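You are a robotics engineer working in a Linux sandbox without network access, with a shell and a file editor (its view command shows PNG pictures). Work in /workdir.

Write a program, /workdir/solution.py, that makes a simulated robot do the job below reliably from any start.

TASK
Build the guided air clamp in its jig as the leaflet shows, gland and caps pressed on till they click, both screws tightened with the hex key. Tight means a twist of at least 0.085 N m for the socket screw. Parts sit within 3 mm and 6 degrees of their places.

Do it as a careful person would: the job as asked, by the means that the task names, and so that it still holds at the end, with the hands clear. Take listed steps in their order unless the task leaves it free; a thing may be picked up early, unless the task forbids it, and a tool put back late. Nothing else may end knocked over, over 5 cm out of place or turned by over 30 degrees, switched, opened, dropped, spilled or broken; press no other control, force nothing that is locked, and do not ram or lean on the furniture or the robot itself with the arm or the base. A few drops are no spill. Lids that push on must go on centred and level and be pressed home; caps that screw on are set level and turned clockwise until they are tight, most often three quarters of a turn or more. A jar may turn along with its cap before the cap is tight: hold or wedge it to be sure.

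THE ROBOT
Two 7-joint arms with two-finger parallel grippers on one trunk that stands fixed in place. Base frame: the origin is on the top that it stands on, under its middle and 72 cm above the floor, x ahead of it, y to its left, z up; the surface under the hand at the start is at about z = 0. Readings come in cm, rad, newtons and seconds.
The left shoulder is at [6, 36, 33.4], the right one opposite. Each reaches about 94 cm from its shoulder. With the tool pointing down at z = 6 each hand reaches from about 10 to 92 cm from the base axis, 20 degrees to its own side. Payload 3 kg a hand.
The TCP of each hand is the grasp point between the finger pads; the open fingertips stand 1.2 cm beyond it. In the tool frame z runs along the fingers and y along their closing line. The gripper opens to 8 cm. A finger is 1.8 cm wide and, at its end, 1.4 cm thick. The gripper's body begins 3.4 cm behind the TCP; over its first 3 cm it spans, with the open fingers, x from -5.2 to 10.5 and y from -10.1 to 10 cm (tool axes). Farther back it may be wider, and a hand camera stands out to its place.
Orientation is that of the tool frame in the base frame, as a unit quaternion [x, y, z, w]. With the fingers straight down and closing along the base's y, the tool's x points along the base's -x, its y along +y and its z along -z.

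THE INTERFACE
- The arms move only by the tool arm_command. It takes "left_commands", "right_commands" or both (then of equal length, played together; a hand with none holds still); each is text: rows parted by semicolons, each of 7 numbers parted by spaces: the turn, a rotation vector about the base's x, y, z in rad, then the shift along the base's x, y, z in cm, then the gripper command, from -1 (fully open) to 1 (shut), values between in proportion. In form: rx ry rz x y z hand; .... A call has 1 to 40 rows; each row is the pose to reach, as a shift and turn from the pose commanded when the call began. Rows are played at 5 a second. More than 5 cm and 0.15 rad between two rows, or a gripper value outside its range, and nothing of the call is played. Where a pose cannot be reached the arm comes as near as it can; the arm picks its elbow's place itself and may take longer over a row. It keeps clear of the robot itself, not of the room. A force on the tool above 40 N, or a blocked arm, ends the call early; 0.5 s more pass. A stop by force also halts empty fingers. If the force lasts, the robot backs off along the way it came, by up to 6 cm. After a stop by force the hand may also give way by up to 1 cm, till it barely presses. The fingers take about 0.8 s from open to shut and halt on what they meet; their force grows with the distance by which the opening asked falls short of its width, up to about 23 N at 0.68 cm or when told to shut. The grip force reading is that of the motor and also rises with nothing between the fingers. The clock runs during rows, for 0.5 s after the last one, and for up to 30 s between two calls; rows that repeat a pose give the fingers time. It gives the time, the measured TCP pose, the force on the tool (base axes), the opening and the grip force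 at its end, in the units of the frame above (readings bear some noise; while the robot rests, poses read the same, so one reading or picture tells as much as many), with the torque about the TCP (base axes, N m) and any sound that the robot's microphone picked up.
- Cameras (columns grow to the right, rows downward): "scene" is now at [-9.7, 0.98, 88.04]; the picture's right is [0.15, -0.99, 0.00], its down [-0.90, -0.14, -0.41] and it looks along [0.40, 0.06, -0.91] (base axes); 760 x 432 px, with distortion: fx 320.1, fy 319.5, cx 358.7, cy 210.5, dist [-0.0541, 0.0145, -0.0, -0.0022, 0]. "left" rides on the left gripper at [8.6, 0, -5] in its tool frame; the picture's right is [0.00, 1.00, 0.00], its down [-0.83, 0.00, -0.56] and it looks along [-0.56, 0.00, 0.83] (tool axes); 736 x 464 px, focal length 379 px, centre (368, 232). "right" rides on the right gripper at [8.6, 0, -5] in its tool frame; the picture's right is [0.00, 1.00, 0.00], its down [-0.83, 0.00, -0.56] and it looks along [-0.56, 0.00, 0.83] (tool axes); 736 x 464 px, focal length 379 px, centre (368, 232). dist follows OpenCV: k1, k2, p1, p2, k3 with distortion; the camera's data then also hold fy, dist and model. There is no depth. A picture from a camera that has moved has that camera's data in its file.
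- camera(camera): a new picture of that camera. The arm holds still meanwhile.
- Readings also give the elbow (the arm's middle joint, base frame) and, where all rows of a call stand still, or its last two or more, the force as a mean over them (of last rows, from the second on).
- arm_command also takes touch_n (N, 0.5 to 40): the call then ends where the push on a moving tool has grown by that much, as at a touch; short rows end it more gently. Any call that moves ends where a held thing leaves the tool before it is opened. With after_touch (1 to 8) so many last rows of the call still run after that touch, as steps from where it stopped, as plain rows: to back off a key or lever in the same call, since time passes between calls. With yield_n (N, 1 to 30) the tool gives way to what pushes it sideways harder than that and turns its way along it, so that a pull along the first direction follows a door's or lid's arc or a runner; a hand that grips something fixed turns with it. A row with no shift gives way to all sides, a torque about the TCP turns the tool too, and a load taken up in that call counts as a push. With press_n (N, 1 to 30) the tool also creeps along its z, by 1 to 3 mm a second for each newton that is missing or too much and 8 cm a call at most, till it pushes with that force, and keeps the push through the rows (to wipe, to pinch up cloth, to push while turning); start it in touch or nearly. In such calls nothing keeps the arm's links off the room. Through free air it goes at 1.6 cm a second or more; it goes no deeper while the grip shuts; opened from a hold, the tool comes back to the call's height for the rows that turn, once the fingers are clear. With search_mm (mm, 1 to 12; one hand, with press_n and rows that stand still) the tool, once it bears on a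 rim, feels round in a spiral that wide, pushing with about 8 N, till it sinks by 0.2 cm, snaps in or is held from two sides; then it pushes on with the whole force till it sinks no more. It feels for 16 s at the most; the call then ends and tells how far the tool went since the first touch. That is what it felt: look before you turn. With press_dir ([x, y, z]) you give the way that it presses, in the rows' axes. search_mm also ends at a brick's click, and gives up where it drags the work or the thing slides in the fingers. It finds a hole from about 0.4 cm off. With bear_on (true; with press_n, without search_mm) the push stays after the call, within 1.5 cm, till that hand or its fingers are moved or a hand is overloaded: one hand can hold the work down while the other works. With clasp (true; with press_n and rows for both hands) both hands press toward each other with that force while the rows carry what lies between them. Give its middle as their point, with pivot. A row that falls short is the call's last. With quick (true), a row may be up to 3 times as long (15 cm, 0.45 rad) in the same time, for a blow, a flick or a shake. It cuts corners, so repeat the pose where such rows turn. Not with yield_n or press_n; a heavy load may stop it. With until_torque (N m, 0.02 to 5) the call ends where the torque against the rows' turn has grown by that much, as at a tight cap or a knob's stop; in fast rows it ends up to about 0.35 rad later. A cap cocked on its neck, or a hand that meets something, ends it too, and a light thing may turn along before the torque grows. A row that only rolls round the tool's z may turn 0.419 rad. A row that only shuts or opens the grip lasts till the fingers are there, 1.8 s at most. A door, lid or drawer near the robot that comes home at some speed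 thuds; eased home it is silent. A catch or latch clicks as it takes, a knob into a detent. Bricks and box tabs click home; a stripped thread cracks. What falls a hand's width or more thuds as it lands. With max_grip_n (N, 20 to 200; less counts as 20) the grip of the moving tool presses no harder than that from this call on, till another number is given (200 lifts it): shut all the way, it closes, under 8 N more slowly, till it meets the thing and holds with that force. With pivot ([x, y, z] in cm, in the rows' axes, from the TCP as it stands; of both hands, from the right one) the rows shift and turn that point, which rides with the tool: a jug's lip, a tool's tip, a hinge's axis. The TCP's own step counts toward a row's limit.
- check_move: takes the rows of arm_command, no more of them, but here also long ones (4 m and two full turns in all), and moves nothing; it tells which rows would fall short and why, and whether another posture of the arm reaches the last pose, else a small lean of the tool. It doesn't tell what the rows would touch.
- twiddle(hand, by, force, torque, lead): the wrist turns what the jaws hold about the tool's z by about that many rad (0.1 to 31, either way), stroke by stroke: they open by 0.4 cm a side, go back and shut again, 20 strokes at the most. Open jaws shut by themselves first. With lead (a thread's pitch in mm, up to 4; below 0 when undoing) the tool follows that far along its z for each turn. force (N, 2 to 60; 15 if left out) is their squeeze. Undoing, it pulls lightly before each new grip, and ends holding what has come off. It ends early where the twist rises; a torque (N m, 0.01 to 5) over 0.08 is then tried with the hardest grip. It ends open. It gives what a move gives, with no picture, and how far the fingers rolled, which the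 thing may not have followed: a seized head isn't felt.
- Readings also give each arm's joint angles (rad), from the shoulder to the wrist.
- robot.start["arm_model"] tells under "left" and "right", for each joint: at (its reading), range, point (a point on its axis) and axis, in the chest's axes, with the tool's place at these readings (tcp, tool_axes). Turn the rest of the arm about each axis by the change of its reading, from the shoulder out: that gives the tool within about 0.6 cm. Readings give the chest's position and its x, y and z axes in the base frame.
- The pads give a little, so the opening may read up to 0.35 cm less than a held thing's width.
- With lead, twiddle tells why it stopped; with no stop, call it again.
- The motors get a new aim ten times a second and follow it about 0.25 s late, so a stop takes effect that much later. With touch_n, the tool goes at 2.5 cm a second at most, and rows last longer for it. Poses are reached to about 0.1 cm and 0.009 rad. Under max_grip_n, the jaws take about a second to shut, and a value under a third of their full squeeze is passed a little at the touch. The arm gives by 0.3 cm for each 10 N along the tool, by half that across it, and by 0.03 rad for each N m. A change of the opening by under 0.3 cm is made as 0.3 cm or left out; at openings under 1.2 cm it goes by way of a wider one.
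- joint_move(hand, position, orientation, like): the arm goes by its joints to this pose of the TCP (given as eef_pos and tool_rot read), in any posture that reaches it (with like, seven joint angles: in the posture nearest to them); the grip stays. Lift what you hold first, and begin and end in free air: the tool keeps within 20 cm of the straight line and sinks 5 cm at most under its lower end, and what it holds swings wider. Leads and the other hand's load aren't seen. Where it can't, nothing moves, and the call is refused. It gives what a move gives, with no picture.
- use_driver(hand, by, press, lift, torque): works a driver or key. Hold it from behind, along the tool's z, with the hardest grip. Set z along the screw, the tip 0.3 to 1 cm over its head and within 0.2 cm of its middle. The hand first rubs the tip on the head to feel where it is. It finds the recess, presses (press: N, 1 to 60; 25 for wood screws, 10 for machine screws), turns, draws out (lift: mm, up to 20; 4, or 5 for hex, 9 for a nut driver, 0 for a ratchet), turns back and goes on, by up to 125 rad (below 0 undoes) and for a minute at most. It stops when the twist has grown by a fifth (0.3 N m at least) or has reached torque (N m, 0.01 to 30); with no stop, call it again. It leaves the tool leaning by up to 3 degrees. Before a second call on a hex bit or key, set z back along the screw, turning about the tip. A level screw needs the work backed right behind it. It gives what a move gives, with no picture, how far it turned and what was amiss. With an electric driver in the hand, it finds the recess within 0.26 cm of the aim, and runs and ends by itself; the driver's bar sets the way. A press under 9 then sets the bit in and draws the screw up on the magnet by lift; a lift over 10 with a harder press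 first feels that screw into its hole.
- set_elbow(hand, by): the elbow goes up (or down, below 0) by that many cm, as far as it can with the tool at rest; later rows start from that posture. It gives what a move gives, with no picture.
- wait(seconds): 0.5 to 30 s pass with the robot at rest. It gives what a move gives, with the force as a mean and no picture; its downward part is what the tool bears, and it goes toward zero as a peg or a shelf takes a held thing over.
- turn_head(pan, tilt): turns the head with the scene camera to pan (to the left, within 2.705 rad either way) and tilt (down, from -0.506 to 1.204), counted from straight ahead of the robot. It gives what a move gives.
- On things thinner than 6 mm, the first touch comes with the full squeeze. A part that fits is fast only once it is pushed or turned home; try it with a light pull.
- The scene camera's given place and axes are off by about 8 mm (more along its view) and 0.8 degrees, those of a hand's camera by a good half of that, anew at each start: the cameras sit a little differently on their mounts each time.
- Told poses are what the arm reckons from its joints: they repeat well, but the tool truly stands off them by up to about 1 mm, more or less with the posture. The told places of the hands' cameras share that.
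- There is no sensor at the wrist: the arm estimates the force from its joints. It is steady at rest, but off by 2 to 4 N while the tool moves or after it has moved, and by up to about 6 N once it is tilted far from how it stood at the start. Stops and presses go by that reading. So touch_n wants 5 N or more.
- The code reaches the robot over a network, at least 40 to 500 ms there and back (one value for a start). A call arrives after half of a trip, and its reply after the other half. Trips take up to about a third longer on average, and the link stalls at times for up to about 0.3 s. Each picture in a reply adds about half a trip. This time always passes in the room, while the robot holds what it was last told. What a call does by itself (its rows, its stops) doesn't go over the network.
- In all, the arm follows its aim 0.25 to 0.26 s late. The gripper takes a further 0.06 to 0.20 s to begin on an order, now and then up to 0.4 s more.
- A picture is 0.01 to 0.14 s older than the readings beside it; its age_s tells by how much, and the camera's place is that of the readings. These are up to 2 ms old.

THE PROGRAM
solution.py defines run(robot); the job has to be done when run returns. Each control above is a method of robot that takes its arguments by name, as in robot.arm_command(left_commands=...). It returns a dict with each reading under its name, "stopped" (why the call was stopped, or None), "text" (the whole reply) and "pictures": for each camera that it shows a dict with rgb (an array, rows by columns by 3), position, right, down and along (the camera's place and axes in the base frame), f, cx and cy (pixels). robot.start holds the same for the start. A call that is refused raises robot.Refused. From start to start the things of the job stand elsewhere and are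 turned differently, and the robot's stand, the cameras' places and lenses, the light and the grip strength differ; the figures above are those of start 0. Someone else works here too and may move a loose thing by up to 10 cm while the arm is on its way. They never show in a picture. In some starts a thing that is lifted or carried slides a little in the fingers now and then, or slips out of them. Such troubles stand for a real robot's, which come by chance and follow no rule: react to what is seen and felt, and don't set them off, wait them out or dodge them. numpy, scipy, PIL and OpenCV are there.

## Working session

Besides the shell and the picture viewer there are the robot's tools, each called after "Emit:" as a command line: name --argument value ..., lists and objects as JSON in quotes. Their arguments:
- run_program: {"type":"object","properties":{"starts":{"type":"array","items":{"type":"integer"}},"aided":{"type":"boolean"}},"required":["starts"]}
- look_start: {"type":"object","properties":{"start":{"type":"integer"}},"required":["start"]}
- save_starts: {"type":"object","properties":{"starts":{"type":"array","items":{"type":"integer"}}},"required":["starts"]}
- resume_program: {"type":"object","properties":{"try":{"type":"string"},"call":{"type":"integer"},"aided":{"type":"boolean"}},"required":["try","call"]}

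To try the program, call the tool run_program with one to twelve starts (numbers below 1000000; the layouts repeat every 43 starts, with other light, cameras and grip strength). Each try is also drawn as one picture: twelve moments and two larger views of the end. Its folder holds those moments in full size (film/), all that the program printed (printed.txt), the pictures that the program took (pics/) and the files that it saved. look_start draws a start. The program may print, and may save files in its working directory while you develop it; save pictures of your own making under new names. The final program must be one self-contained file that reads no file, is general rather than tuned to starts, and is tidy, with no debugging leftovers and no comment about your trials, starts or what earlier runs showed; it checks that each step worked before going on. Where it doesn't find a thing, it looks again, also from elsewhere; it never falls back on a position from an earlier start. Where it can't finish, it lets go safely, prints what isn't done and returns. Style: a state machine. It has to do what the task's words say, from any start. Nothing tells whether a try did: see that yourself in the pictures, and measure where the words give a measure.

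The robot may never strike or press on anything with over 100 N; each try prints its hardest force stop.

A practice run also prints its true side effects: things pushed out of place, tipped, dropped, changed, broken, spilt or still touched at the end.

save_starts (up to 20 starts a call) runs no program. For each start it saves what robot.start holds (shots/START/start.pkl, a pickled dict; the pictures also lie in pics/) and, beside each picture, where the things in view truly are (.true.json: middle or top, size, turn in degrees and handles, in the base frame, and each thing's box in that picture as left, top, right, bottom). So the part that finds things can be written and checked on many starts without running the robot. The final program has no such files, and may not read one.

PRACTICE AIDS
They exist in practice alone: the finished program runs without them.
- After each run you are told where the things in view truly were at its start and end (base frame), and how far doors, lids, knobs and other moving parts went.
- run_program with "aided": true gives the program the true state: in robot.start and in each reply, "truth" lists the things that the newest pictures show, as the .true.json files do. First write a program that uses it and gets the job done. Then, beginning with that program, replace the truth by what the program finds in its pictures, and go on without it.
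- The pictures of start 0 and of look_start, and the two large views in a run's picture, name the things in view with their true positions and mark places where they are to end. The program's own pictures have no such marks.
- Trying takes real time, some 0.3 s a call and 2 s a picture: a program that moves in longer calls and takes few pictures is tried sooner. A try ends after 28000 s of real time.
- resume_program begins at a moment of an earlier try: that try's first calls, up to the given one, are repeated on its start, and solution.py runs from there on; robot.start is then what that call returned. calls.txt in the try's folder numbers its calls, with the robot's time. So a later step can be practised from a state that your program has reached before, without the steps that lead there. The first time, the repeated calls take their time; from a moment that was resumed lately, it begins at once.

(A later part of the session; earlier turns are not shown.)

```bash
cd /workdir && cat src/g_plan.py src/f_room.py
```

```text
class Site:
    """Two opposite faces to hold a part by: their distance, the heights and the length that they span,
    and the fingertips' height on the standing part. The faces lie across the given axis of the part; for its top
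    and bottom, foot and top count along y."""

    def __init__(self, width, foot, top, tip, length=0.0, y=0.0, axis=1, shifts=(0, -0.4, 0.4),
                 tilts=range(-20, 61, 10), spare=False, cost=0.0):
        self.width, self.foot, self.top, self.tip, self.length, self.y = width, foot, top, tip, length, y
        self.axis, self.shifts, self.tilts, self.spare, self.cost = axis, shifts, tilts, spare, cost
        along = np.linspace(-length / 2, length / 2, 1 + int(length / 0.3))
        self.points = np.array([((0, y + u, v), (u, y, v), (u, v, tip))[axis] for u in along
                                for v in np.arange(foot + 0.025, top, 0.05)])


SITES = {
    "body": [Site(4, 3.2, 6, 3.7, 8.8, y=1.3, shifts=(0, -1.2, 1.2))],
    "piston": [Site(1, 1.3, 8.2, 6.4), Site(2.42, 0, 1.3, 0.15, spare=True)],
    "ring": [Site(2.3, 0, 0.95, 0.28)],
    "gland": [Site(3.3, 0.9, 1.8, 1.02), Site(2.4, 0, 0.9, 0.1, spare=True)],
    "bush": [Site(2.13, 1.6, 2.5, 1.72), Site(1.48, 0, 1.6, 0.1, spare=True)],
    "rod": [Site(1, 0, 8.2, 6.5)],
    "plate": [Site(3, 0, 1.2, 0.15, 8.8, shifts=(0, -1.5, 1.5)), Site(1.2, -1.5, 1.5, 0.6, 8.8, axis=2, spare=True)],
    "cap": [Site(1.8, 0, 1.27, 0.18)],
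    "seal": [Site(7.97, 0, 0.66, 0.08, 2.36, axis=0, shifts=(0.25,), tilts=range(20, 46, 5)),
             Site(2.36, 0, 0.66, 0.1, 7.97, spare=True), Site(0.66, -1.18, 1.18, 0.33, 7.97, axis=2, spare=True)],
    "block": [Site(3.45, 1.8, 3, 1.92, axis=0), Site(2.4, 0, 1.8, 0.4, 8, spare=True)],
    "screw": [Site(1, 3.2, 3.8, 2.75)],
    "key": [Site(1.92, 12.3, 14.05, 12.25, 6.3, shifts=(0,), tilts=(0,)),
            Site(6.32, 12.3, 14.05, 12.25, 1.9, axis=0, shifts=(0,), tilts=(0,), cost=4),
            Site(0.55, 7.9, 10.4, 8, axis=0, spare=True, cost=4)],
}
FOLDS = {"body": 1, "plate": 2, "seal": 2, "block": 2, "key": 2}
ROBOT = ("mast", "arm base")
ROUND = 24
HOVER = 18.0


class Grip:
    """The tool's pose in a part's frame."""

    def __init__(self, width, tool, cost, opening, spare):
        self.width, self.tool, self.cost, self.spare = width, tool, cost, spare
        self.opening = min(8.0, opening)
        self.fingers = cover(finger_solids(self.opening), 0.5, 0.05)


def spun(pose, angle):
    return pose @ upright(0, 0, 0, angle)


def grips_on(thing, floor, spare=False):
    """Grips with a level closing line on the part as it lies. Spare ones are only good for moving it: they may be
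    far from its middle or askew. Fingers that are no wider than the part do not come off it on the bare table."""
    pose, grips = thing.pose, []
    for site in SITES[thing.kind]:
        closing = pose[:3, site.axis]
        if abs(closing[2]) > 0.3 or site.spare and not spare or site.width > 7 and (spare or not thing.standing):
            continue
        spots, tilts, tips = [(shift, 0) for shift in site.shifts], site.tilts, [pose[2, 3] + site.tip]
        middle = apply(pose, (0, site.y, max((site.foot + site.top) / 2, site.tip + 0.6 * (site.top > 8))))
        if spare or not thing.standing:
            spots, tilts = [(0.35 * k, 0) for k in range(-3, 4)], range(-50, 71, 10 - 5 * spare)
            tips.append(tips[0] + 0.25)
        if spare and site.length > 3:
            spots = [(shift, 0) for shift in np.linspace(-1, 1, 9) * (site.length / 2 - 0.1)]
            spots += [(0, skew) for skew in (-0.8, -0.45, 0.45, 0.8) if site.top < 2]
        if not thing.standing:
            tips = {max(floor + 0.1, middle[2] - depth) for depth in (0.9, 0.5, 0.1)[:2 + spare]}
        bearing = np.arctan2(-closing[0], closing[1])
        yaws = (bearing, bearing + np.pi)[:1 + (thing.kind == "body" or not thing.plumb)]
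        for yaw, tilt, (shift, skew), tip in itertools.product(yaws, np.radians(tilts), spots, tips):
            height = tip + 1.2 * np.cos(tilt) + 0.9 * abs(np.sin(tilt))
            tool = frame((middle[0] + shift * np.cos(yaw), middle[1] + shift * np.sin(yaw), height),
                         tool_axes(yaw + skew, tilt))
            span = site.width / np.cos(skew) + 3 * abs(np.tan(skew))
            points = apply(inverse(tool) @ pose, site.points)
            points = points[(np.abs(points[:, 0]) < 0.88) & (np.abs(points[:, 2] - 0.28) < 0.92)]
            held = np.linalg.norm(np.ptp(points, axis=0)) + 0.05 if len(points) else 0
            shut = carried(tool[None], cover(finger_solids(span + 0.3), 0.5, 0.05))
            if held > (0.33 if spare else 0.42) and clearance(shut, [thing])[0] > 0:
                cost = site.cost + 1.2 * abs(shift) + 10 * abs(skew) + abs(tilt - 0.4)
                cost += 3 * max(0, 0.7 - held) + 2 * (tip - min(tips))
                grips += [Grip(site.width, inverse(pose) @ tool, cost + extra, span + play, spare)
                          for play, extra in ((0.9, 0), (0.45, 1))[:1 + spare]]
    return grips


class Stance:
    """One way for an arm to have a part, at a given pose of the part, in a grip."""

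    def __init__(self, arm, grip, part, above, cost, cramped):
        self.arm, self.grip, self.part, self.above, self.cost, self.cramped = arm, grip, part, above, cost, cramped
        self.tool = part @ grip.tool
        self.hover = hover_over(self.tool, grip)


def hover_over(tool, grip):
    """The tool raised till the hand and the part are clear of everything but the leaflet."""
    return raised(tool, max(6.0, HOVER + max(2.5, grip.tool[2, 3]) - tool[2, 3]))


def stances(arms, kind, parts, grips, others):
    """All ways, sorted by cost, to reach straight down to a part at one of the poses.

    The robot keeps clear of itself, so a way that may come too near it only costs more."""
    free, parts = [], np.array(parts)
    body = [thing for thing in others if thing.kind in ROBOT]
    things = [thing for thing in others if thing.kind not in ROBOT]
    for grip in grips:
        tools = parts @ grip.tool
        over_table = (apply(tools[0], HAND[:, :3])[:, 2] - HAND[:, 3]).min() + 0.2 * grip.spare
        if tools[0, 2, 2] > -0.3 or over_table < 0 or apply(tools[0], grip.fingers[:, :3])[:, 2].min() < 0.03:
            continue
        hand, fingers = carried(tools, HAND), carried(tools, grip.fingers)
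        gaps = np.minimum(clearance(hand, things), min(over_table, clearance(hand[:1], [Thing(kind, parts[0])])[0]))
        gaps[clearance(fingers, things, 0.1) <= 0] = 0
        good = gaps > 0
        if good.any():
            gaps = np.minimum(gaps[good], clearance(fingers[good] + (0, 0, 0.5, 0), things))
            nears = 3 * np.minimum(clearance(hand[good], body), clearance(fingers[good], body) + 0.5)
            free += [(grip, part, gap, near) for part, gap, near in zip(parts[good], gaps, nears) if near > -3]
    found = []
    for arm in arms if free else ():
        tools = np.array([part @ grip.tool for grip, part, _, _ in free])
        joints, margins = arm.chain.solve(tools)
        good = [i for i in np.flatnonzero(margins > 0.03) if not arm.shuns(tools[i])]
        if not good:
            continue
        midway, middle = arm.chain.solve([raised(tools[i], 8) for i in good], joints[good], 12)
        above, upper = arm.chain.solve([hover_over(tools[i], free[i][0]) for i in good], midway, 12)
        margins = np.min([margins[good], middle, upper], 0)
        links, raised_links = link_balls(arm.chain, joints[good]), link_balls(arm.chain, above)
        shoulder = np.linalg.norm(raised_links[..., :3] - arm.chain.base * (1, -1, 1), axis=2) - raised_links[..., 3]
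        own = np.min([clearance(links[:, :6], body, 3.0), clearance(links, body[:1], 3.0), shoulder.min(1) - 11.5], 0)
        blind = clearance(carried(tools[good], SIGHT), things) < 0
        for i, posture, margin, space, near, hid in zip(good, above, margins, clearance(links, things, 3.0), own, blind):
            grip, part, gap, near = *free[i][:3], min(near, free[i][3])
            if margin >= 0 and gap > 0 and space > 0 and near > -3:
                cost = 3 * max(0, 1 - gap / 0.6) ** 2 + 3 * max(0, 1 - margin / 0.5) ** 2
                cost += (1 - space / 3) ** 2 + 2 * (1 - near / 3) ** 2 + 1.5 * hid
                cramped = margin < 0.08 or near < 0
                found.append(Stance(arm, grip, part, posture, cost + 4 * cramped, cramped))
    return sorted(found, key=lambda stance: stance.cost)


class Plan:
    """A pick and a place with the same arm and grip; seated tells a place in the work from one on the table."""

    def __init__(self, thing, pick, place, seated):
        self.thing, self.pick, self.place, self.seated = thing, pick, place, seated
        self.arm, self.grip = pick.arm, pick.grip
        self.cramped = pick.cramped or place.cramped
        self.cost = pick.cost + place.cost + pick.grip.cost + 0.15 * np.abs(pick.above - place.above).max()


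def ways_to_put(kind, sideways):
    """Poses of a part put down over the origin, standing or on its side, on the table or let go just above it."""
    poses = [frame(UP * height) for height in (0, 0.35, 0.7) if kind != "key"]
    for roll in (roll for roll in ROLLS[kind][::-1] if sideways and 0 < roll < 180):
        rest = resting(kind, roll)
        rest = shifted(rest, Thing(kind, rest).middle * (-1, -1, 0))
        poses += [raised(spun(rest, angle + np.pi / 2 * (kind in ROUNDS)), height)
                  for height in (0, 0.7) for angle in (0, np.pi)]
    return poses


class Planner:
    def __init__(self, room):
        self.arms, self.things, self.table, self.others = room.arms, room.things, room.table, room.others

    def loose(self, *left_out):
        return [thing for thing in self.others(*left_out) if thing.kind in SITES and not thing.fitted]

    def picks(self, thing, spare=False, others=None):
        others = others or self.others(thing)
        if thing.kind in ROUNDS and not thing.standing:
            thing.pose = spun(thing.pose, np.arctan2(thing.pose[2, 1], thing.pose[2, 0]))
        floor = 0 if thing.standing else floor_at(thing.middle, others)
        folds = FOLDS.get(thing.kind, ROUND if thing.standing else 8) if thing.plumb else 1
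        parts = [spun(thing.pose, 2 * np.pi * k / folds) for k in range(folds)]
        return stances(self.arms, thing.kind, parts, grips_on(thing, floor, spare), others)

    def pair(self, thing, picks, parts, seated):
        """The cheapest plan from one of the picks to one of the part's poses."""
        groups = {}
        grips = list({pick.grip: None for pick in sorted(picks, key=lambda pick: pick.cost + pick.grip.cost)})
        for first in range(0, len(grips), 30):
            arms = [arm for arm in self.arms if any(pick.arm is arm for pick in picks)]
            for place in stances(arms, thing.kind, parts, grips[first:first + 30], self.others(thing)):
                groups.setdefault((place.arm, place.grip), []).append(place)
            plans = [Plan(thing, pick, place, seated) for pick in picks
                     for place in groups.get((pick.arm, pick.grip), [])[:8]]
            if plans:
                return min(plans, key=lambda plan: plan.cost)
        return None

    def direct(self, thing, seat):
        folds = FOLDS.get(thing.kind, ROUND)
        plays = (0, -0.35, 0.35) if thing.kind == "key" and not thing.standing else (0,)
        parts = [spun(seat, 2 * np.pi * k / folds + play) for k in range(folds) for play in plays]
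        return self.pair(thing, self.picks(thing), parts, True)

    def free_spots(self, thing, size, arm):
        """A few places on the table with room all round, well apart, the near ones first."""
        spots = np.array([(x, y, 0.0) for x in range(16, 60, 2) for y in range(-70, 71, 2)])
        outline = self.table[:, :2].astype(np.float32)
        spots = spots[[cv2.pointPolygonTest(outline, tuple(spot[:2]), True) > 9 for spot in spots]]
        others = self.others(thing)
        low = clearance(np.c_[spots, np.full(len(spots), size)][:, None], others, 4)
        high = clearance(np.c_[spots + UP * 12, np.full(len(spots), 5)][:, None], others, 7)
        reach = np.linalg.norm(spots[:, :2] - arm.chain.base[:2], axis=1)
        costs = 0.03 * np.linalg.norm(spots - thing.pose[:3, 3], axis=1) + 0.08 * np.maximum(np.abs(reach - 40) - 10, 0)
        chosen = []
        for i in np.argsort(costs - low - 0.5 * high):
            if len(chosen) < 3 and low[i] > 1 and all(np.linalg.norm(spots[i] - other) > 10 for other in chosen):
                chosen.append(spots[i])
        return chosen

    @staticmethod
    def supposing(thing, pose, question):
        """The answer to a question if the thing were at a pose."""
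        true, thing.pose = thing.pose, pose
        answer = question()
        thing.pose = true
        return answer

    def aside(self, thing, useful=lambda plan: True, sideways=True):
        """A plan that puts the part on a free spot, in a way that proves useful with the part there."""
        picks = self.picks(thing, spare=True)
        for rest, arm in itertools.product(ways_to_put(thing.kind, sideways), {pick.arm: None for pick in picks}):
            lying = rest[2, 2] < 0.9
            for x, y, _ in self.free_spots(thing, max(thing.shape.radius, lying * thing.shape.height / 2), arm):
                parts = [upright(x, y, 0, yaw) @ rest for yaw in np.arange(12) * np.pi / 6]
                for _ in range(4 if lying or thing.kind not in ROUNDS else 1):
                    plan = self.pair(thing, [pick for pick in picks if pick.arm is arm], parts, False)
                    if not plan:
                        break
                    if self.supposing(thing, plan.place.part, lambda: useful(plan)):
                        return plan
                    parts = [part for part in parts if np.abs(part - plan.place.part)[:3, :3].max() > 0.6]
                    if not parts:
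                        break
        return None

    def drag(self, thing):
        """A plan that draws a part into the open with the shut fingertips on its top."""
        others, corners = self.others(thing), apply(thing.pose, np.vstack(thing.shape.corners))
        top = corners[corners[:, 2] > corners[:, 2].max() - 0.1].mean(0) + UP * 0.1
        grips = [Grip(0, inverse(thing.pose) @ frame(top, tool_axes(yaw, tilt)) @ frame((x, 0, -1.2)), abs(x) + abs(tilt), 0, True)
                 for yaw in np.arange(24) * np.pi / 12
                 for tilt, x in ((0, 0), (0, 0.6), (0, -0.6), (-0.3, -0.8), (0.3, 0.8), (0.6, 0.8), (0.9, 0.8))]
        ways = [turn(UP * k * np.pi / 4)[:, 0] for k in range(8)]
        if thing.kind in ROUNDS and not thing.plumb:
            ways = [unit(thing.pose[:3, 2] * (1, 1, 0)) * sign for sign in (-1, 1)]  # any other way it would roll
        tracks = [np.array([shifted(thing.pose, way * length) for length in (1, 3, 5, 7)]) for way in ways]
        tracks.sort(key=lambda track: -clearance(carried(track, cover(thing.shape.solids, 0.8, 0.3)), others, 5).sum())
        picks = stances(self.arms, thing.kind, [thing.pose], grips, others)
        for track in tracks[:4]:
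            free = [pick for pick in picks if clearance(carried(track @ pick.grip.tool, pick.grip.fingers), others).min() > 0]
            plan = self.pair(thing, free, track[-1:], False)
            if plan:
                return plan
        return None

    def way(self, wanted, seat):
        """A plan that seats one of the wanted parts or, where that is safer, first puts it down elsewhere."""
        def leads_on(plan):
            if plan.thing.on_edge:
                return True
            onward = plan.cost < limit and self.direct(plan.thing, seat)
            if onward:
                return plan.cost + onward.cost < limit and not (choosy and onward.cramped)
            return not (best or choosy or plan.thing.standing) and self.aside(plan.thing, sideways=False)

        best = min(filter(None, (self.direct(thing, seat) for thing in wanted)), key=lambda plan: plan.cost, default=None)
        limit = best.cost - 1 if best else np.inf
        for choosy, thing in itertools.product((True, False)[:1 + (not best)], wanted if not best or best.cramped else ()):
            if thing.kind != "key" or not thing.standing:
                plan = self.aside(thing, leads_on, sideways=not (best or thing.standing and thing.kind not in ROUNDS))
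                if plan:
                    return plan
        return best

    def clearing(self, clamp):
        """A plan that moves a part away before the growing clamp shuts it in, if there is such a part."""
        def free(thing):
            return any(not pick.cramped for pick in self.picks(thing, True, self.others(*self.loose()) + [clamp]))

        for thing in self.loose():
            if thing.kind not in ("body", "rod", "key") and np.hypot(*(thing.middle - clamp.middle)[:2]) < 14 and not free(thing):
                plan = self.aside(thing, lambda plan: not plan.cramped and free(plan.thing), sideways=False)
                if plan:
                    return plan
        return None

    def toward(self, wanted, seat):
        """The next plan on the way to seating one of the wanted parts; it may move a part that is in the way."""
        loose = self.loose(*wanted)
        space = carried(seat[None], cover(wanted[0].shape.solids, 0.8, 0.3))
        for thing in loose:
            if clearance(space, [thing])[0] < 0:
                return self.aside(thing)
        plan = self.way(wanted, seat)
        for other in loose:
            near = min(np.hypot(*(other.middle - pose[:3, 3])[:2]) for pose in [seat] + [thing.pose for thing in wanted])
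            if not plan and near < 15 and other.kind not in ("rod", "key") \
                    and self.supposing(other, frame((0, 0, -50)), lambda: self.way(wanted, seat)):
                plan = self.aside(other, lambda _: self.way(wanted, seat), sideways=False)
        return plan or next(filter(None, (self.drag(thing) for thing in wanted if thing.pose[2, 2] < 0.97 or thing.middle[2] < 3)), None)


# --------------------------------------------------------- room and grasps

class Thing:
    def __init__(self, kind, pose):
        self.kind, self.pose, self.shape = kind, pose, SHAPES[kind]
        self.fitted = False

    @property
    def middle(self):
        return apply(self.pose, UP * self.shape.height / 2)

    @property
    def standing(self):
        return self.pose[2, 2] > 0.97

    @property
    def plumb(self):
        """Whether it stands, be it on its head."""
        return abs(self.pose[2, 2]) > 0.97

    @property
    def on_edge(self):
        return self.kind in ("seal", "plate") and abs(self.pose[2, 2]) < 0.3

    def distance(self, points):
        """Distance of points from the thing; the space under an upright thing counts as part of it."""
        local = apply(inverse(self.pose), points)
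        result = np.full(len(points), np.inf)
        for is_round, centre, half in self.shape.solids:
            gaps = np.abs(local - centre) - half
            if self.standing:
                gaps[:, 2] = local[:, 2] - centre[2] - half[2]
            if is_round:
                gaps = np.c_[np.hypot(*(local - centre)[:, :2].T) - half[0], gaps[:, 2]]
            result = np.minimum(result, np.linalg.norm(np.maximum(gaps, 0), axis=1) + np.minimum(gaps.max(1), 0))
        return result


def resting(kind, roll):
    """The pose of a part that lies on the table, rolled by so many degrees."""
    shape, rotation = SHAPES[kind], turn([np.radians(roll), 0, 0])
    return frame(UP * (0.29 * shape.rounding * (roll > 0) - (np.vstack(shape.corners) @ rotation[2]).min()), rotation)


def floor_at(point, things):
    """Height of what lies under a point."""
    tops = [0.0]
    for thing in (thing for thing in things if thing.standing and thing.shape.height < 12):
        x, y, _ = apply(inverse(thing.pose), point)
        tops += [thing.pose[2, 3] + centre[2] + half[2] for _, centre, half in thing.shape.solids
                 if abs(x - centre[0]) < half[0] and abs(y - centre[1]) < half[1]]
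    return max(tops)


def clearance(balls, things, reach=1.0):
    """Least gap, up to reach, between each set of balls (n, m, 4) and the things."""
    flat = balls.reshape(-1, 4)
    gaps = np.full(len(flat), float(reach))
    low, high = flat[:, :3] - flat[:, 3:] - reach, flat[:, :3] + flat[:, 3:] + reach
    for thing in things:
        corners = apply(thing.pose, np.vstack(thing.shape.corners))
        (left, front, _), (right, back, top) = corners.min(0), corners.max(0)
        near = np.flatnonzero(low[:, 2] < top)
        near = near[(low[near, 0] < right) & (high[near, 0] > left) & (low[near, 1] < back) & (high[near, 1] > front)]
        if len(near):
            gaps[near] = np.minimum(gaps[near], thing.distance(flat[near, :3]) - flat[near, 3])
    return gaps.reshape(balls.shape[:2]).min(1, initial=reach)


def cover(solids, spacing, radius):
    """Balls (x, y, z, radius) on the surfaces of the solids' boxes."""
    points = []
    for _, centre, half in solids:
        grid = np.stack(np.meshgrid(*[np.linspace(-1, 1, int(np.ceil(2 * size / spacing)) + 1) for size in half]), -1)
        points.append(centre + half * grid[np.abs(grid).max(-1) == 1])
    points = np.vstack(points)
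    return np.c_[points, np.full(len(points), radius)]


def carried(poses, balls):
    """Balls that ride with each of the poses."""
    centres = balls[:, :3] @ poses[:, :3, :3].transpose(0, 2, 1) + poses[:, None, :3, 3]
    return np.concatenate([centres, np.broadcast_to(balls[:, 3:], centres.shape[:2] + (1,))], 2)


HAND = np.vstack([cover([box(0, 0, 4, 20.4, -8, -3.4), box(-4, 0, 2.4, 3.2, -7.9, -4.5)], 1.2, 0.45),
                  carried(CAMERA[None], cover([box(0, 0, 2.6, 2.6, -2.9, -0.3)], 0.9, 0.25))[0],
                  [(0, y, -9.5, 3.2) for y in np.linspace(-8, 8, 7)],
                  np.linspace((3, 0, -8.7, 0.85), (8, 0, -7.15, 0.85), 7)])
SIGHT = np.linspace((1.2, 0, 0, 0.3), (*CAMERA[:3, 3], 0.3), 8)  # the line from the grasp to the camera


def link_balls(chain, joints):
    """Balls round the wrist and the forearm in each posture."""
    tools, points, axes = chain.forward(joints)
    wrist = carried(tools, np.array([(0, 0, -15, 6), (0, -4, -13, 5), (0, 0, -21, 7)]))
    elbow, bend, across = points[:, 3], points[:, 5], axes[:, 5]
    centres = [bend, bend + 6 * across, bend - 6 * across] + [bend + (elbow - bend) * k for k in (0.25, 0.5, 0.75)]
    radii = np.broadcast_to(np.array([7.5, 7, 7, 10.5, 10, 9])[:, None], (len(tools), 6, 1))
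    return np.concatenate([wrist, np.concatenate([np.stack(centres, 1), radii], 2)], 1)
```

```bash
cd /workdir && cat src/h_arm.py src/d_parts.py src/x_dev.py; cat idt.py idall.py off.py
```

```text
# ------------------------------------------------------------------ motion

class Trouble(Exception):
    """A step cannot go on as planned."""


class Dropped(Trouble):
    """The part has left the fingers."""


def between(start, goal, shares):
    spin = turn_vector(goal[:3, :3] @ start[:3, :3].T)
    return [frame(start[:3, 3] + share * (goal[:3, 3] - start[:3, 3]), turn(share * spin) @ start[:3, :3])
            for share in shares]


class Arm:
    def __init__(self, robot, side):
        self.robot, self.side = robot, side
        self.sign = 1 if side == "left" else -1
        start = robot.start
        self.chain = Chain(start["arm_model"][side], frame(start["chest position"], np.array(start["chest axes"]).T))
        self.mount = np.eye(4)  # how the camera truly sits, from where it is told to be
        self.width = 8.0
        self.held, self.in_hand = None, None
        self.shunned, self.sounds = [], []
        self.read(start)

    def read(self, reply):
        self.pose = frame(reply[self.side + "_eef_pos"], Rotation.from_quat(reply[self.side + "_tool_rot"]).as_matrix())
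        self.joints = np.array(reply[self.side + "_joint angles"])
        self.opening = reply[self.side + "_gripper_width"]
        self.twist = reply[self.side + "_ft_torque"][2]
        self.stopped = reply["stopped"] or ""
        self.sounds.append(str(reply.get("heard", "")))
        if self.held and ("left the tool" in self.stopped or self.opening < 0.25):
            raise Dropped("the %s slipped out" % self.held.kind)

    @property
    def load(self):
        """Pose of the held part."""
        return self.pose @ self.in_hand

    @property
    def free_turn(self):
        """How far the wrist can still turn anticlockwise, seen from above."""
        chain = self.chain
        return (self.joints[6] - chain.low[6] if chain.mirror > 0 else chain.high[6] - self.joints[6]) - 0.2

    def holding_at(self, pose):
        """The tool pose that puts the held part at a pose."""
        return pose @ inverse(self.in_hand)

    def shuns(self, pose):
        """Whether the pose is like one that the arm has failed at."""
        return any(np.linalg.norm(pose[:3, 3] - other[:3, 3]) < 2.5 and np.trace(pose[:3, :3] @ other[:3, :3].T) > 2.95
                   for other in self.shunned)

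    def rows(self, poses):
        rows = [np.r_[turn_vector(pose[:3, :3] @ self.pose[:3, :3].T), pose[:3, 3] - self.pose[:3, 3], 1 - self.width / 4]
                for pose in poses]
        return {self.side + "_commands": ";".join(" ".join("%.4f" % value for value in row) for row in rows)}

    def reaches(self, goal):
        return "would fall short" not in self.robot.check_move(**self.rows(between(self.pose, goal, (0.3, 0.6, 0.8, 1))))["text"]

    def play(self, poses, **options):
        """Moves through the poses; tells whether nothing stopped the move."""
        self.read(self.robot.arm_command(**self.rows(poses), **options))
        return not self.stopped

    def move(self, goal, step=3.0, **options):
        """A straight move that starts and ends gently."""
        spin = np.linalg.norm(turn_vector(goal[:3, :3] @ self.pose[:3, :3].T))
        count = int(np.clip(np.ceil(1.5 * max(np.linalg.norm(goal[:3, 3] - self.pose[:3, 3]) / step, spin / 0.12)), 1, 39))
        shares = np.arange(1, count + 1) / count
        return self.play(between(self.pose, goal, shares ** 2 * (3 - 2 * shares)) + [goal], **options)

    def feel(self, goal, touch=6.0, step=0.12):
        """A slow straight move that ends at a touch."""
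        count = int(np.clip(np.ceil(np.linalg.norm(goal[:3, 3] - self.pose[:3, 3]) / step), 1, 40))
        return self.play(between(self.pose, goal, np.arange(1, count + 1) / count), touch_n=touch)

    def press(self, force, rows=10, **options):
        self.play([self.pose] * rows, press_n=force, press_dir=[0, 0, -1], **options)

    def rise(self, height):
        return self.move(raised(self.pose, height))

    def grip(self, width):
        self.width = float(np.clip(width, 0, 8))
        self.play([self.pose] * 3)

    def swing(self, pose, joints):
        self.read(self.robot.joint_move(hand=self.side, position=pose[:3, 3].tolist(), like=joints.tolist(),
                                        orientation=Rotation.from_matrix(pose[:3, :3]).as_quat().tolist()))
        if self.stopped:
            raise Trouble("the %s arm was stopped on its way" % self.side)

    def glide(self, pose, joints):
        """Follows the straight line in joint space, in pieces that are nearly straight for the tool too."""
        for pieces in (1, 2, 3, 4):
            path = np.linspace(self.joints, joints, 8 * pieces + 1)
            tools = self.chain.forward(path)[0]
            tracks = [tools[8 * k:8 * k + 9, :3, 3] for k in range(pieces)]
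            if all(np.linalg.norm(track - np.linspace(track[0], track[-1], 9), axis=1).max() < 16
                   and track[:, 2].min() > track[::8, 2].min() - 4 for track in tracks):
                break
        for k in range(8, 8 * pieces, 8):
            self.swing(tools[k], path[k])
        self.swing(pose, joints)

    def look(self):
        return View(self.robot.camera(camera=self.side)["pictures"][self.side], self.mount, self.opening, self.side)


# ------------------------------------------------------------------- parts
# Sizes are in cm. A part's frame has its origin under its middle and x along its length.

CAMERA = frame((8.62, 0, -5.01), turn(turn_vector([[0, -0.8269, -0.5624], [1, 0, 0], [0, -0.5624, 0.8269]])))


def holes(places, y, diameter, z):
    return [circle(x, y, diameter, z) for x in places]


def rack(length, width, height, places, bore):
    feet = [box(side * (length / 2 + 1), 0, 2, 2.36, 0, 0.4) for side in (-1, 1)]
    return Shape([box(0, 0, length, width, 0, height)] + feet, holes(places, 0, bore, height))


SHAPES = {
    "jig": Shape([disc(i * 5.91, j * 4, 0.97, 1.97, 2.35) for i in (-1, 1) for j in (-1, 1)],
                 rectangle(0, 0, 13.93, 10.33, 1.97) + rectangle(0, -0.3, 9.01, 6.79, 1.97),
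                 [box(i * 5.75, 0, 2.45, 10.35, 0, 1.97) for i in (-1, 1)]
                 + [box(0, 4.14, 13.95, 2.07, 0, 1.97), box(0, -4.44, 13.95, 1.47, 0, 1.97), box(0, 0, 13.95, 10.35, 0, 0.8)]),
    "body": Shape([box(0, 1.3, 8.8, 4, 0, 6), box(0, -2, 8.8, 2.6, 0, 2.1)]
                  + [disc(x, -2, 0.57, 2.1, 2.95) for x in (-1.2, 1.2)],
                  holes([0], 1.3, 2.48, 6) + holes([-3, 3], 1.3, 1.58, 6) + holes([-3, 3], -2, 0.68, 2.1)),
    "piston": Shape([disc(0, 0, 2.42, 0, 1.3), disc(0, 0, 1, 1.3, 8.2), disc(0, 0, 0.68, 8.2, 10.4)]),
    "ring": Shape([disc(0, 0, 2.3, 0, 0.95)], holes([0], 0, 1.1, 0.95)),
    "gland": Shape([disc(0, 0, 3.3, 0.9, 1.8), disc(0, 0, 2.4, 0, 0.9)], holes([0], 0, 1.16, 1.8)),
    "bush": Shape([disc(0, 0, 2.13, 1.6, 2.5), disc(0, 0, 1.48, 0, 1.6)], holes([0], 0, 1.2, 2.5)),
    "rod": Shape([disc(0, 0, 1, 0, 8.2), disc(0, 0, 0.68, 8.2, 10.4)]),
    "plate": Shape([box(0, 0, 8.8, 3, 0, 1.2)], holes([-3, 0, 3], 0, 0.82, 1.2)),
    "cap": Shape([disc(0, 0, 1.8, 0, 1.27)], holes([0], 0, 1.44, 1.5) + holes([0], 0, 0.75, 0),
                 [disc(0, 0, 1.4, 1.27, 1.5)]),
    "seal": Shape([box(0, 0, 7.97, 2.36, 0, 0.66)], holes([-3, -1.2, 1.2, 3], 0, 0.7, 0.66)),
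    "block": Shape([box(0, 0, 8, 2.4, 0, 1.8)] + [disc(x, 0, 1.25, 1.8, 3) for x in (-1.1, 1.1)],
                   holes([-3, 3], 0, 0.7, 1.8)),
    "screw": Shape([disc(0, 0, 1, 3.2, 3.8), disc(0, 0, 0.58, 0, 3.2)]),
    "key": Shape([box(0, 0, 6.11, 1.71, 12.35, 14.05), disc(0, 0, 0.55, 0, 10.55)], holes([0], 0, 1, 10.55),
                 [disc(0, 0, 1, 10.55, 12.35)],
                 [solid_corners(box(0, 0, 6.11, 1.71, 12.35, 14.05)),
                  np.vstack([circle(0, 0, 1.55, 12.35)[0], circle(0, 0, 1, 10.55)[0]]),
                  solid_corners(disc(0, 0, 0.55, 0, 10.55))], rounding=0.5),
    "rod rack": rack(9.58, 3.18, 2.98, [-3, 3], 1.2),
    "bush rack": rack(8.38, 3.18, 2.3, [-2.6, 2.6], 1.69),
    "screw rack": rack(7.18, 2.78, 2.18, [-2.2, 2.2], 0.6),
    "key holder": rack(3.58, 3.18, 4.98, [0], 0.6),
    "clamp": Shape([], [], [box(0, 1.3, 9.4, 4.6, 0, 12), box(0, -2, 9.4, 3.2, 0, 6)]),
    "leaflet": Shape([], [], [box(0, 0, 42.5, 19.7 - 19 * step / 20, 0, 26.6 * (step + 1) / 20) for step in range(20)],
                     [np.vstack([solid_corners(box(0, 0, 42, 19.2, 0, 0)), solid_corners(box(0, 0, 42, 1, 0, 26.5))])]),
    "mast": Shape([], [], [disc(0, 0, 12, 0, 6), box(1, 0, 14.4, 9, 0, 12), box(-5, 0, 13, 8, 0, 90)],
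                  [solid_corners(solid) for solid in (disc(0, 0, 11, 0, 6), box(0, 0, 13.4, 7, 4, 12), box(-5, 0, 13, 8, 0, 90))]),
    "arm base": Shape([], [], [disc(0, 0, 20.4, 0, 45), box(-6.5, 0, 14, 19.5, 0, 2.5)],
                      [solid_corners(solid) for solid in (disc(0, 0, 14.6, 0, 40), box(-6.5, 0, 14, 19.5, 0, 2))]),
}
SOCKET = 0.4  # height of the holes' floors in the racks
ROUNDS = ("piston", "ring", "gland", "bush", "rod", "cap", "screw")

# How a part can come to rest: its roll about its own x, in degrees. The steadiest way to lie comes last.
ROLLS = {"body": (0, 180, -90, 90), "piston": (0, 95.5), "ring": (0, 90), "gland": (0, 180, 63, 90),
         "bush": (0, 180, 90, 78.5), "rod": (0, 90), "plate": (0, 90), "cap": (0, 180, 90), "seal": (0, 90),
         "block": (0, 180, 90), "screw": (0, 180, 86.3), "key": (180, 90)}


import pickle, os, time, builtins, traceback, base64, sys
np.set_printoptions(precision=2,suppress=True,linewidth=200)
LOG=open('log.txt','w')
def log(*a): builtins.print(*a,file=LOG,flush=True)
def print(*a): builtins.print(*a); log('PRINT',*a)
NAMES={'cylinder body':'body','piston':'piston','bumper ring':'ring','rod gland':'gland','guide bush':'bush','guide rod':'rod','push plate':'plate','lock cap':'cap','seal plate':'seal','port block':'block','socket screw':'screw','tee handle hex key':'key','leaflet':'leaflet'}
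D={'calls':0,'clock':0,'n':0,'job':None,'truth':[],'view':None}
class Spy:
    def __init__(s,r): s.r=r; s.start=r.start; s.Refused=r.Refused
    def __getattr__(s,k):
        f=getattr(s.r,k)
        def g(**o):
            try: r=f(**o)
            except s.Refused as e:
                log('      REFUSED',k,str(e)[:150],np.round(o.get('position',0),1)); raise
            D['calls']+=1
            if k=='joint_move':
                h=o['hand']; d=np.abs(np.subtract(r[h+'_joint angles'],o['like'])).max()
                if r['stopped'] or d>.4: log('      SWING',h,'to',np.round(o['position'],1),'at',r[h+'_eef_pos'],'like',np.round(o['like'],2),'got',np.round(r[h+'_joint angles'],2),r['stopped'])
            D['clock']=r.get('clock',D['clock']); D['reply']=r
            if k=='camera': D['truth']=r.get('truth',[])
            if k=='check_move' and 'short' in r['text']: log('      CHECK',r['text'][:170])
            return r
        return g
_play=Arm.play
def play(a,poses,**o):
    try: return _play(a,poses,**o)
    finally:
        r=D['reply']; e=a.pose[:3,3]-poses[-1][:3,3]
        if a.stopped or r.get('heard') or 'press_n' in o or np.linalg.norm(e)>.3 or abs(a.opening-getattr(a,'lw',8))>.12 and a.width==0:
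            log(f'      [{len(poses)} {" ".join(f"{k[:6]}={v}" for k,v in o.items() if k!="press_dir")}] z={a.pose[2,3]:.2f} err',e,'f',r[a.side+'_force'],'w',a.opening,a.stopped[:60],r.get('heard',''),('T %s'%r[a.side+'_ft_torque'][2]) if 'until_torque' in o else '')
        a.lw=a.opening
Arm.play=play
_look=Arm.look
def look(a):
    v=_look(a); D['n']+=1; v.n=D['n']; D['view']=v
    job=D['job']
    pickle.dump({'jpg':cv2.imencode('.png',v.rgb[:,:,::-1].astype(np.uint8))[1],'told':v.told,'mount':a.mount,'w':v.opening,'side':a.side,'truth':D['truth'],'f':v.focal,'c':v.centre,
       'things':[(t.kind,t.pose,t.fitted) for t in job.room.things if t is not a.held],'held':a.held and (a.held.kind,a.in_hand),'table':job.room.table},open(f'v{v.n:03d}.pkl','wb'))
    return v
Arm.look=look
_align=align
def align(scene,spread,reaches=(4,3,2,1.5,1.5)):
    r=_align(scene,spread,reaches); who=sys._getframe(1).f_code.co_name; up=sys._getframe(2).f_code.co_name
    if who in('inspect','measure_work','calibrate','seen_in_seat') or up in('sight',):
        items=scene(r[0]); v=items[-1][0]
        log(f'      {who if who!="fit_edges" else up} v{v.n}',r[0][:3],np.degrees(r[0][3:6]).round(1),f'{r[1]:.2f}/{r[2]}')
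        if len(items)==1:
            k=next((k for k,s in SHAPES.items() if s is items[0][1]),'body'); pickle.dump((k,items[0][2],r[1],v.screens),open(f'v{v.n:03d}.fit','ab'))
    return r
def against_truth(t):
    c=[u for u in D['truth'] if NAMES.get(u['name'])==t.kind]
    if not c: return ''
    u=min(c,key=lambda u:np.linalg.norm(u['centre']-t.middle)); return f"TRUE {u['centre']} tilt {u['tilt']} yaw {u['yaw']}"
_seek=Room.seek
def seek(room,kind,near,*a,**o):
    t=_seek(room,kind,near,*a,**o)
    log('   SEEK',kind,near,'->',t and (t.middle,'tilt',round(np.degrees(np.arccos(t.pose[2,2].clip(-1,1)))),against_truth(t)),f'v{D["n"]}')
    return t
Room.seek=seek
def save(job):
    r=job.room
    pickle.dump({'mounts':[a.mount for a in r.arms],'things':[(t.kind,t.pose,t.fitted) for t in r.things],'table':r.table,'left':len(job.steps),'lost':job.lost,'active':r.arms.index(r.active)},open(f's{D["calls"]:04d}.pkl','wb'))
def watch(name):
    f=getattr(Job,name)
    def g(job):
        if name=='choose': save(job)
        if name not in('lift','carry','release','approach','plan_move'): log(f'{name} call {D["calls"]} t={D["clock"]:.0f}',job.steps[0].kind if name=='choose' and job.steps else '')
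        try: n=f(job)
        except (ValueError,IndexError): log('PRINT BUG',traceback.format_exc()); raise
        if name=='plan_move' and n and n.__name__=='approach':
            p=job.plan; log('   PLAN',p.thing.kind,p.arm.side,'seat' if p.seated else f'aside {p.place.part[:3,3]}',f'c{p.cost:.1f}'+'!'*int(p.pick.cramped)+'?'*int(p.place.cramped)+' tilt',round(np.degrees(np.arcsin(p.pick.tool[2,0]))),'from',p.thing.middle,'grip',p.grip.tool[:3,3],'w',p.grip.width)
        if name=='stroke': log(f'      depth {job.depths[-1]:.2f}')
        if name=='survey': log('   STOCK lost',job.lost)
        return n
    g.__name__=name; setattr(Job,name,g)
for name in [k for k,v in vars(Job).items() if callable(v) and v.__code__.co_argcount==1 and k not in('draw_out',)]: watch(name)
_lower=Job.lower
def lower(job,part,*a):
    r=_lower(job,part,*a); log(f'      height {job.arm.load[2,3]-part[2,3]:.2f}'); return r
Job.lower=lower
_seen=Job.seen_in_seat
def seen(job,view,thing):
    r=_seen(job,view,thing); log('      SEAT',thing.kind,r if r is None else round(r,2),view and f'v{view.n}'); return r
Job.seen_in_seat=seen
_roll=Job.roll
def roll(job,angle,*a,**o):
    r=_roll(job,angle,*a,**o); log(f'      roll {angle:.2f} T {job.arm.twist}'); return r
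Job.roll=roll
STATE=None
def run(robot):
    job=D['job']=Job(Spy(robot)); first=job.survey
    if STATE:
        r=job.room; r.things[:]=[]; r.table=STATE['table']; job.steps=job.steps[-STATE['left']:]; job.lost=STATE['lost']; r.active=r.arms[STATE['active']]; first=job.search if job.lost else job.choose
        for a,m in zip(r.arms,STATE['mounts']): a.mount=m; a.width=min(8,a.opening)
        for k,p,f in STATE['things']: r.add(k,p).fitted=f
    try: job.run(first)
    except SystemExit: pass
    except Exception: print(traceback.format_exc())
    log('END',D['clock'])
exec(open('vw.py').read().split("if __name__")[0])
import time
def mkroom(v):
    room=Room.__new__(Room); room.things=v.things; room.table=v.d['table']; return room
def desc(k,p): t=Thing(k,p); return f"{t.middle.round(2)} axis {p[:3,2].round(2)}"
if __name__=='__main__':
    run,kind=sys.argv[1:3]; V=[getv(run,i) for i in sys.argv[3].split(',')]; room=mkroom(V[-1]); point=np.array(eval(sys.argv[4]),float)
    f=room.finder(kind,V); t0=time.time()
    for s,p in f.search(ROLLS[kind],room.levels(kind,point),point,12)[:8]:
        for v in V: room.screen(v,Thing(kind,p))
        q,sh=fit_edges(V,kind,p,(5,4,3,2,1.5),0.2)
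        print(round(s,2),desc(kind,p),'->',round(f.score(q),2),round(sh,2),desc(kind,q))
    print(time.time()-t0)
# replay all identify calls of runs from their logged views
exec(open('idt.py').read().split("if __name__=='__main__':\n    run,kind")[0])
import re
INV={'body':'cylinder body','piston':'piston','ring':'bumper ring','gland':'rod gland','bush':'guide bush','rod':'guide rod','plate':'push plate','cap':'lock cap','seal':'seal plate','block':'port block','screw':'socket screw','key':'tee handle hex key'}
def one(run,kind,ids,point):
    V=[getv(run,i) for i in ids]; room=mkroom(V[-1]); t0=time.time(); p=room.identify(kind,V,np.array(point,float))
    T=[t for v in V for t in v.d['truth'] if t['name']==INV[kind]]
    if p is None: return f'{run} {kind} {ids} NONE',1
    m=Thing(kind,p).middle; tilt=np.degrees(np.arccos(p[2,2].clip(-1,1)))
    if not T: return f'{run} {kind} {ids} {m.round(1)} {tilt:.0f} no truth',0
    t=min(T,key=lambda t:np.linalg.norm(t['centre']-m)); e=np.linalg.norm(t['centre']-m); dt=abs(tilt-t['tilt'])
    if kind in('ring','seal','plate'): dt=min(dt,abs(180-t['tilt']-tilt))
    return f"{run} {kind} {ids} {m.round(1)} {tilt:.0f} true {t['centre']} {t['tilt']} {time.time()-t0:.0f}s",e>.3 or dt>4
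if __name__=='__main__':
  n=0
  for pat in sys.argv[1:]:
    for d in sorted(glob.glob(f'runs/{pat}*')):
        for l in open(d+'/log.txt'):
            m=re.match(r'\s+SEEK (\w+) .*array\(\[(.*?)\]\).* v(\d+)$',l.strip('\n'))
            if m and m[1] in INV:
                k=int(m[3]); s,bad=one(d[5:],m[1],[k-2,k-1,k],eval(m[2])); n+=1
                if bad or 'no truth' in s: print(s,flush=True)
  print(n,'cases')
exec(open('plantest.py').read().split("if __name__")[0])
def load(f):
    S=pickle.load(open(f,'rb')); room=Room.__new__(Room); room.arms=arms; room.things=[]; room.table=S['table']; room.active=arms[S['active']]
    for k,p,ft in S['things']: room.add(k,p).fitted=ft
    for a in arms: a.shunned=[]
    return room,room.all('jig')[0].pose@BODY_IN_JIG,leaflet_steps()[-S['left']]
```

```bash
cd /workdir && grep -n "SEEK\|PRINT\|PLAN" runs/061_start103/log.txt | tail -8 | cut -c1-200; cat vw.py | head -40; ls runs | tail -15
```

```text
6:   PLAN body right seat c5.4 tilt 40 from [26.57 42.49  3.03] grip [-1.2  1.3  5.2] w 4
21:   PLAN piston right seat c0.2 tilt 30 from [30.59 21.94  5.2 ] grip [0.   0.   7.89] w 1
27:PRINT The piston slipped out of the fingers.
30:   SEEK piston [30.51 21.88  5.2 ] -> (array([6.84, 0.41, 5.2 ]), 'tilt', 0, 'TRUE [16.7, 37.0, 0.9] tilt 96 yaw 92.0') v30
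33:PRINT Not done: fit the piston, fit the ring, fit the gland, fit the bush, fit the bush, fit the rod, fit the rod, fit the plate, fit the cap, fit the cap, fit the cap, fit the seal, fit the block,
# python vw.py RUN ids [crop|auto] [scale] [lab]
import sys
exec(open('meas.py').read())
PAL=np.array([(0,0,0),(70,90,110),(255,255,255),(150,220,220),(255,60,0),(0,200,0),(0,0,255),(0,140,255),(200,0,200),(0,255,255)],np.uint8)
def getv(run,i):
    f=sorted(glob.glob(f'runs/{run}*/v{int(i):03d}.pkl'),key=len)[0]; d=pickle.load(open(f,'rb')); T=d['told']
    pic=dict(rgb=cv2.imdecode(d['jpg'],1)[:,:,::-1],f=d['f'],cx=d['c'][0]+.5,cy=d['c'][1]+.5,position=T[:3,3],right=T[:3,0],down=T[:3,1],along=T[:3,2])
    v=View(pic,d['mount'],d['w'],d['side']); v.d=d; v.fits=[]; v.n=int(i)
    v.things=[]
    for k,p,ft in d['things']: t=Thing(k,p); t.fitted=ft; v.things.append(t)
    try:
        h=open(f[:-3]+'fit','rb')
        while 1: v.fits.append(pickle.load(h))
    except (EOFError,FileNotFoundError): pass
    return v
def show(v,items,crop=(0,0,736,464),sc=.6,lab=False):
    base=PAL[unexplained(v,v.things,v.d['table']) if lab==2 else colours(v)] if lab else np.ascontiguousarray(v.rgb[:,:,::-1]).astype(np.uint8)
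    im=cv2.resize(base[crop[1]:crop[3],crop[0]:crop[2]],None,fx=sc,fy=sc,interpolation=cv2.INTER_AREA if sc<1 else cv2.INTER_CUBIC)
    for (k,pose,scr),col in zip(items,[(255,0,255),(0,255,0),(255,255,0)]*5):
        v.screens=scr; px,n,shown=trace(v,SHAPES[k],pose)
        for p in px[shown]: cv2.circle(im,tuple(np.round((p-crop[:2]+.5)*sc-.5).astype(int)),1 if sc>1 else 0,col,-1)
    return im
if __name__=='__main__':
    run=sys.argv[1]; crop=eval(sys.argv[3]) if len(sys.argv)>3 else (0,0,736,464); sc=float(sys.argv[4]) if len(sys.argv)>4 else .6
    ims=[];L=[]
    for i in sys.argv[2].split(','):
        lab={'l':1,'u':2}.get(i[-1],0); v=getv(run,i.strip('lu')); best={}
        for k,p,s,scr in v.fits:
            if k not in best or s>best[k][0]: best[k]=(s,(k,p,scr))
        ims.append(show(v,[b[1] for b in best.values()],crop,sc,lab)); L.append(i)
    mont(ims,min(len(ims),max(1,int(1500//ims[0].shape[1]))),'v/a.png',L)
059_start28
059_start31
060_start31
061_start103
061_start27
061_start28
061_start29
061_start30
061_start31
061_start32
061_start33
061_start37
061_start38
061_start52
061_start63
```

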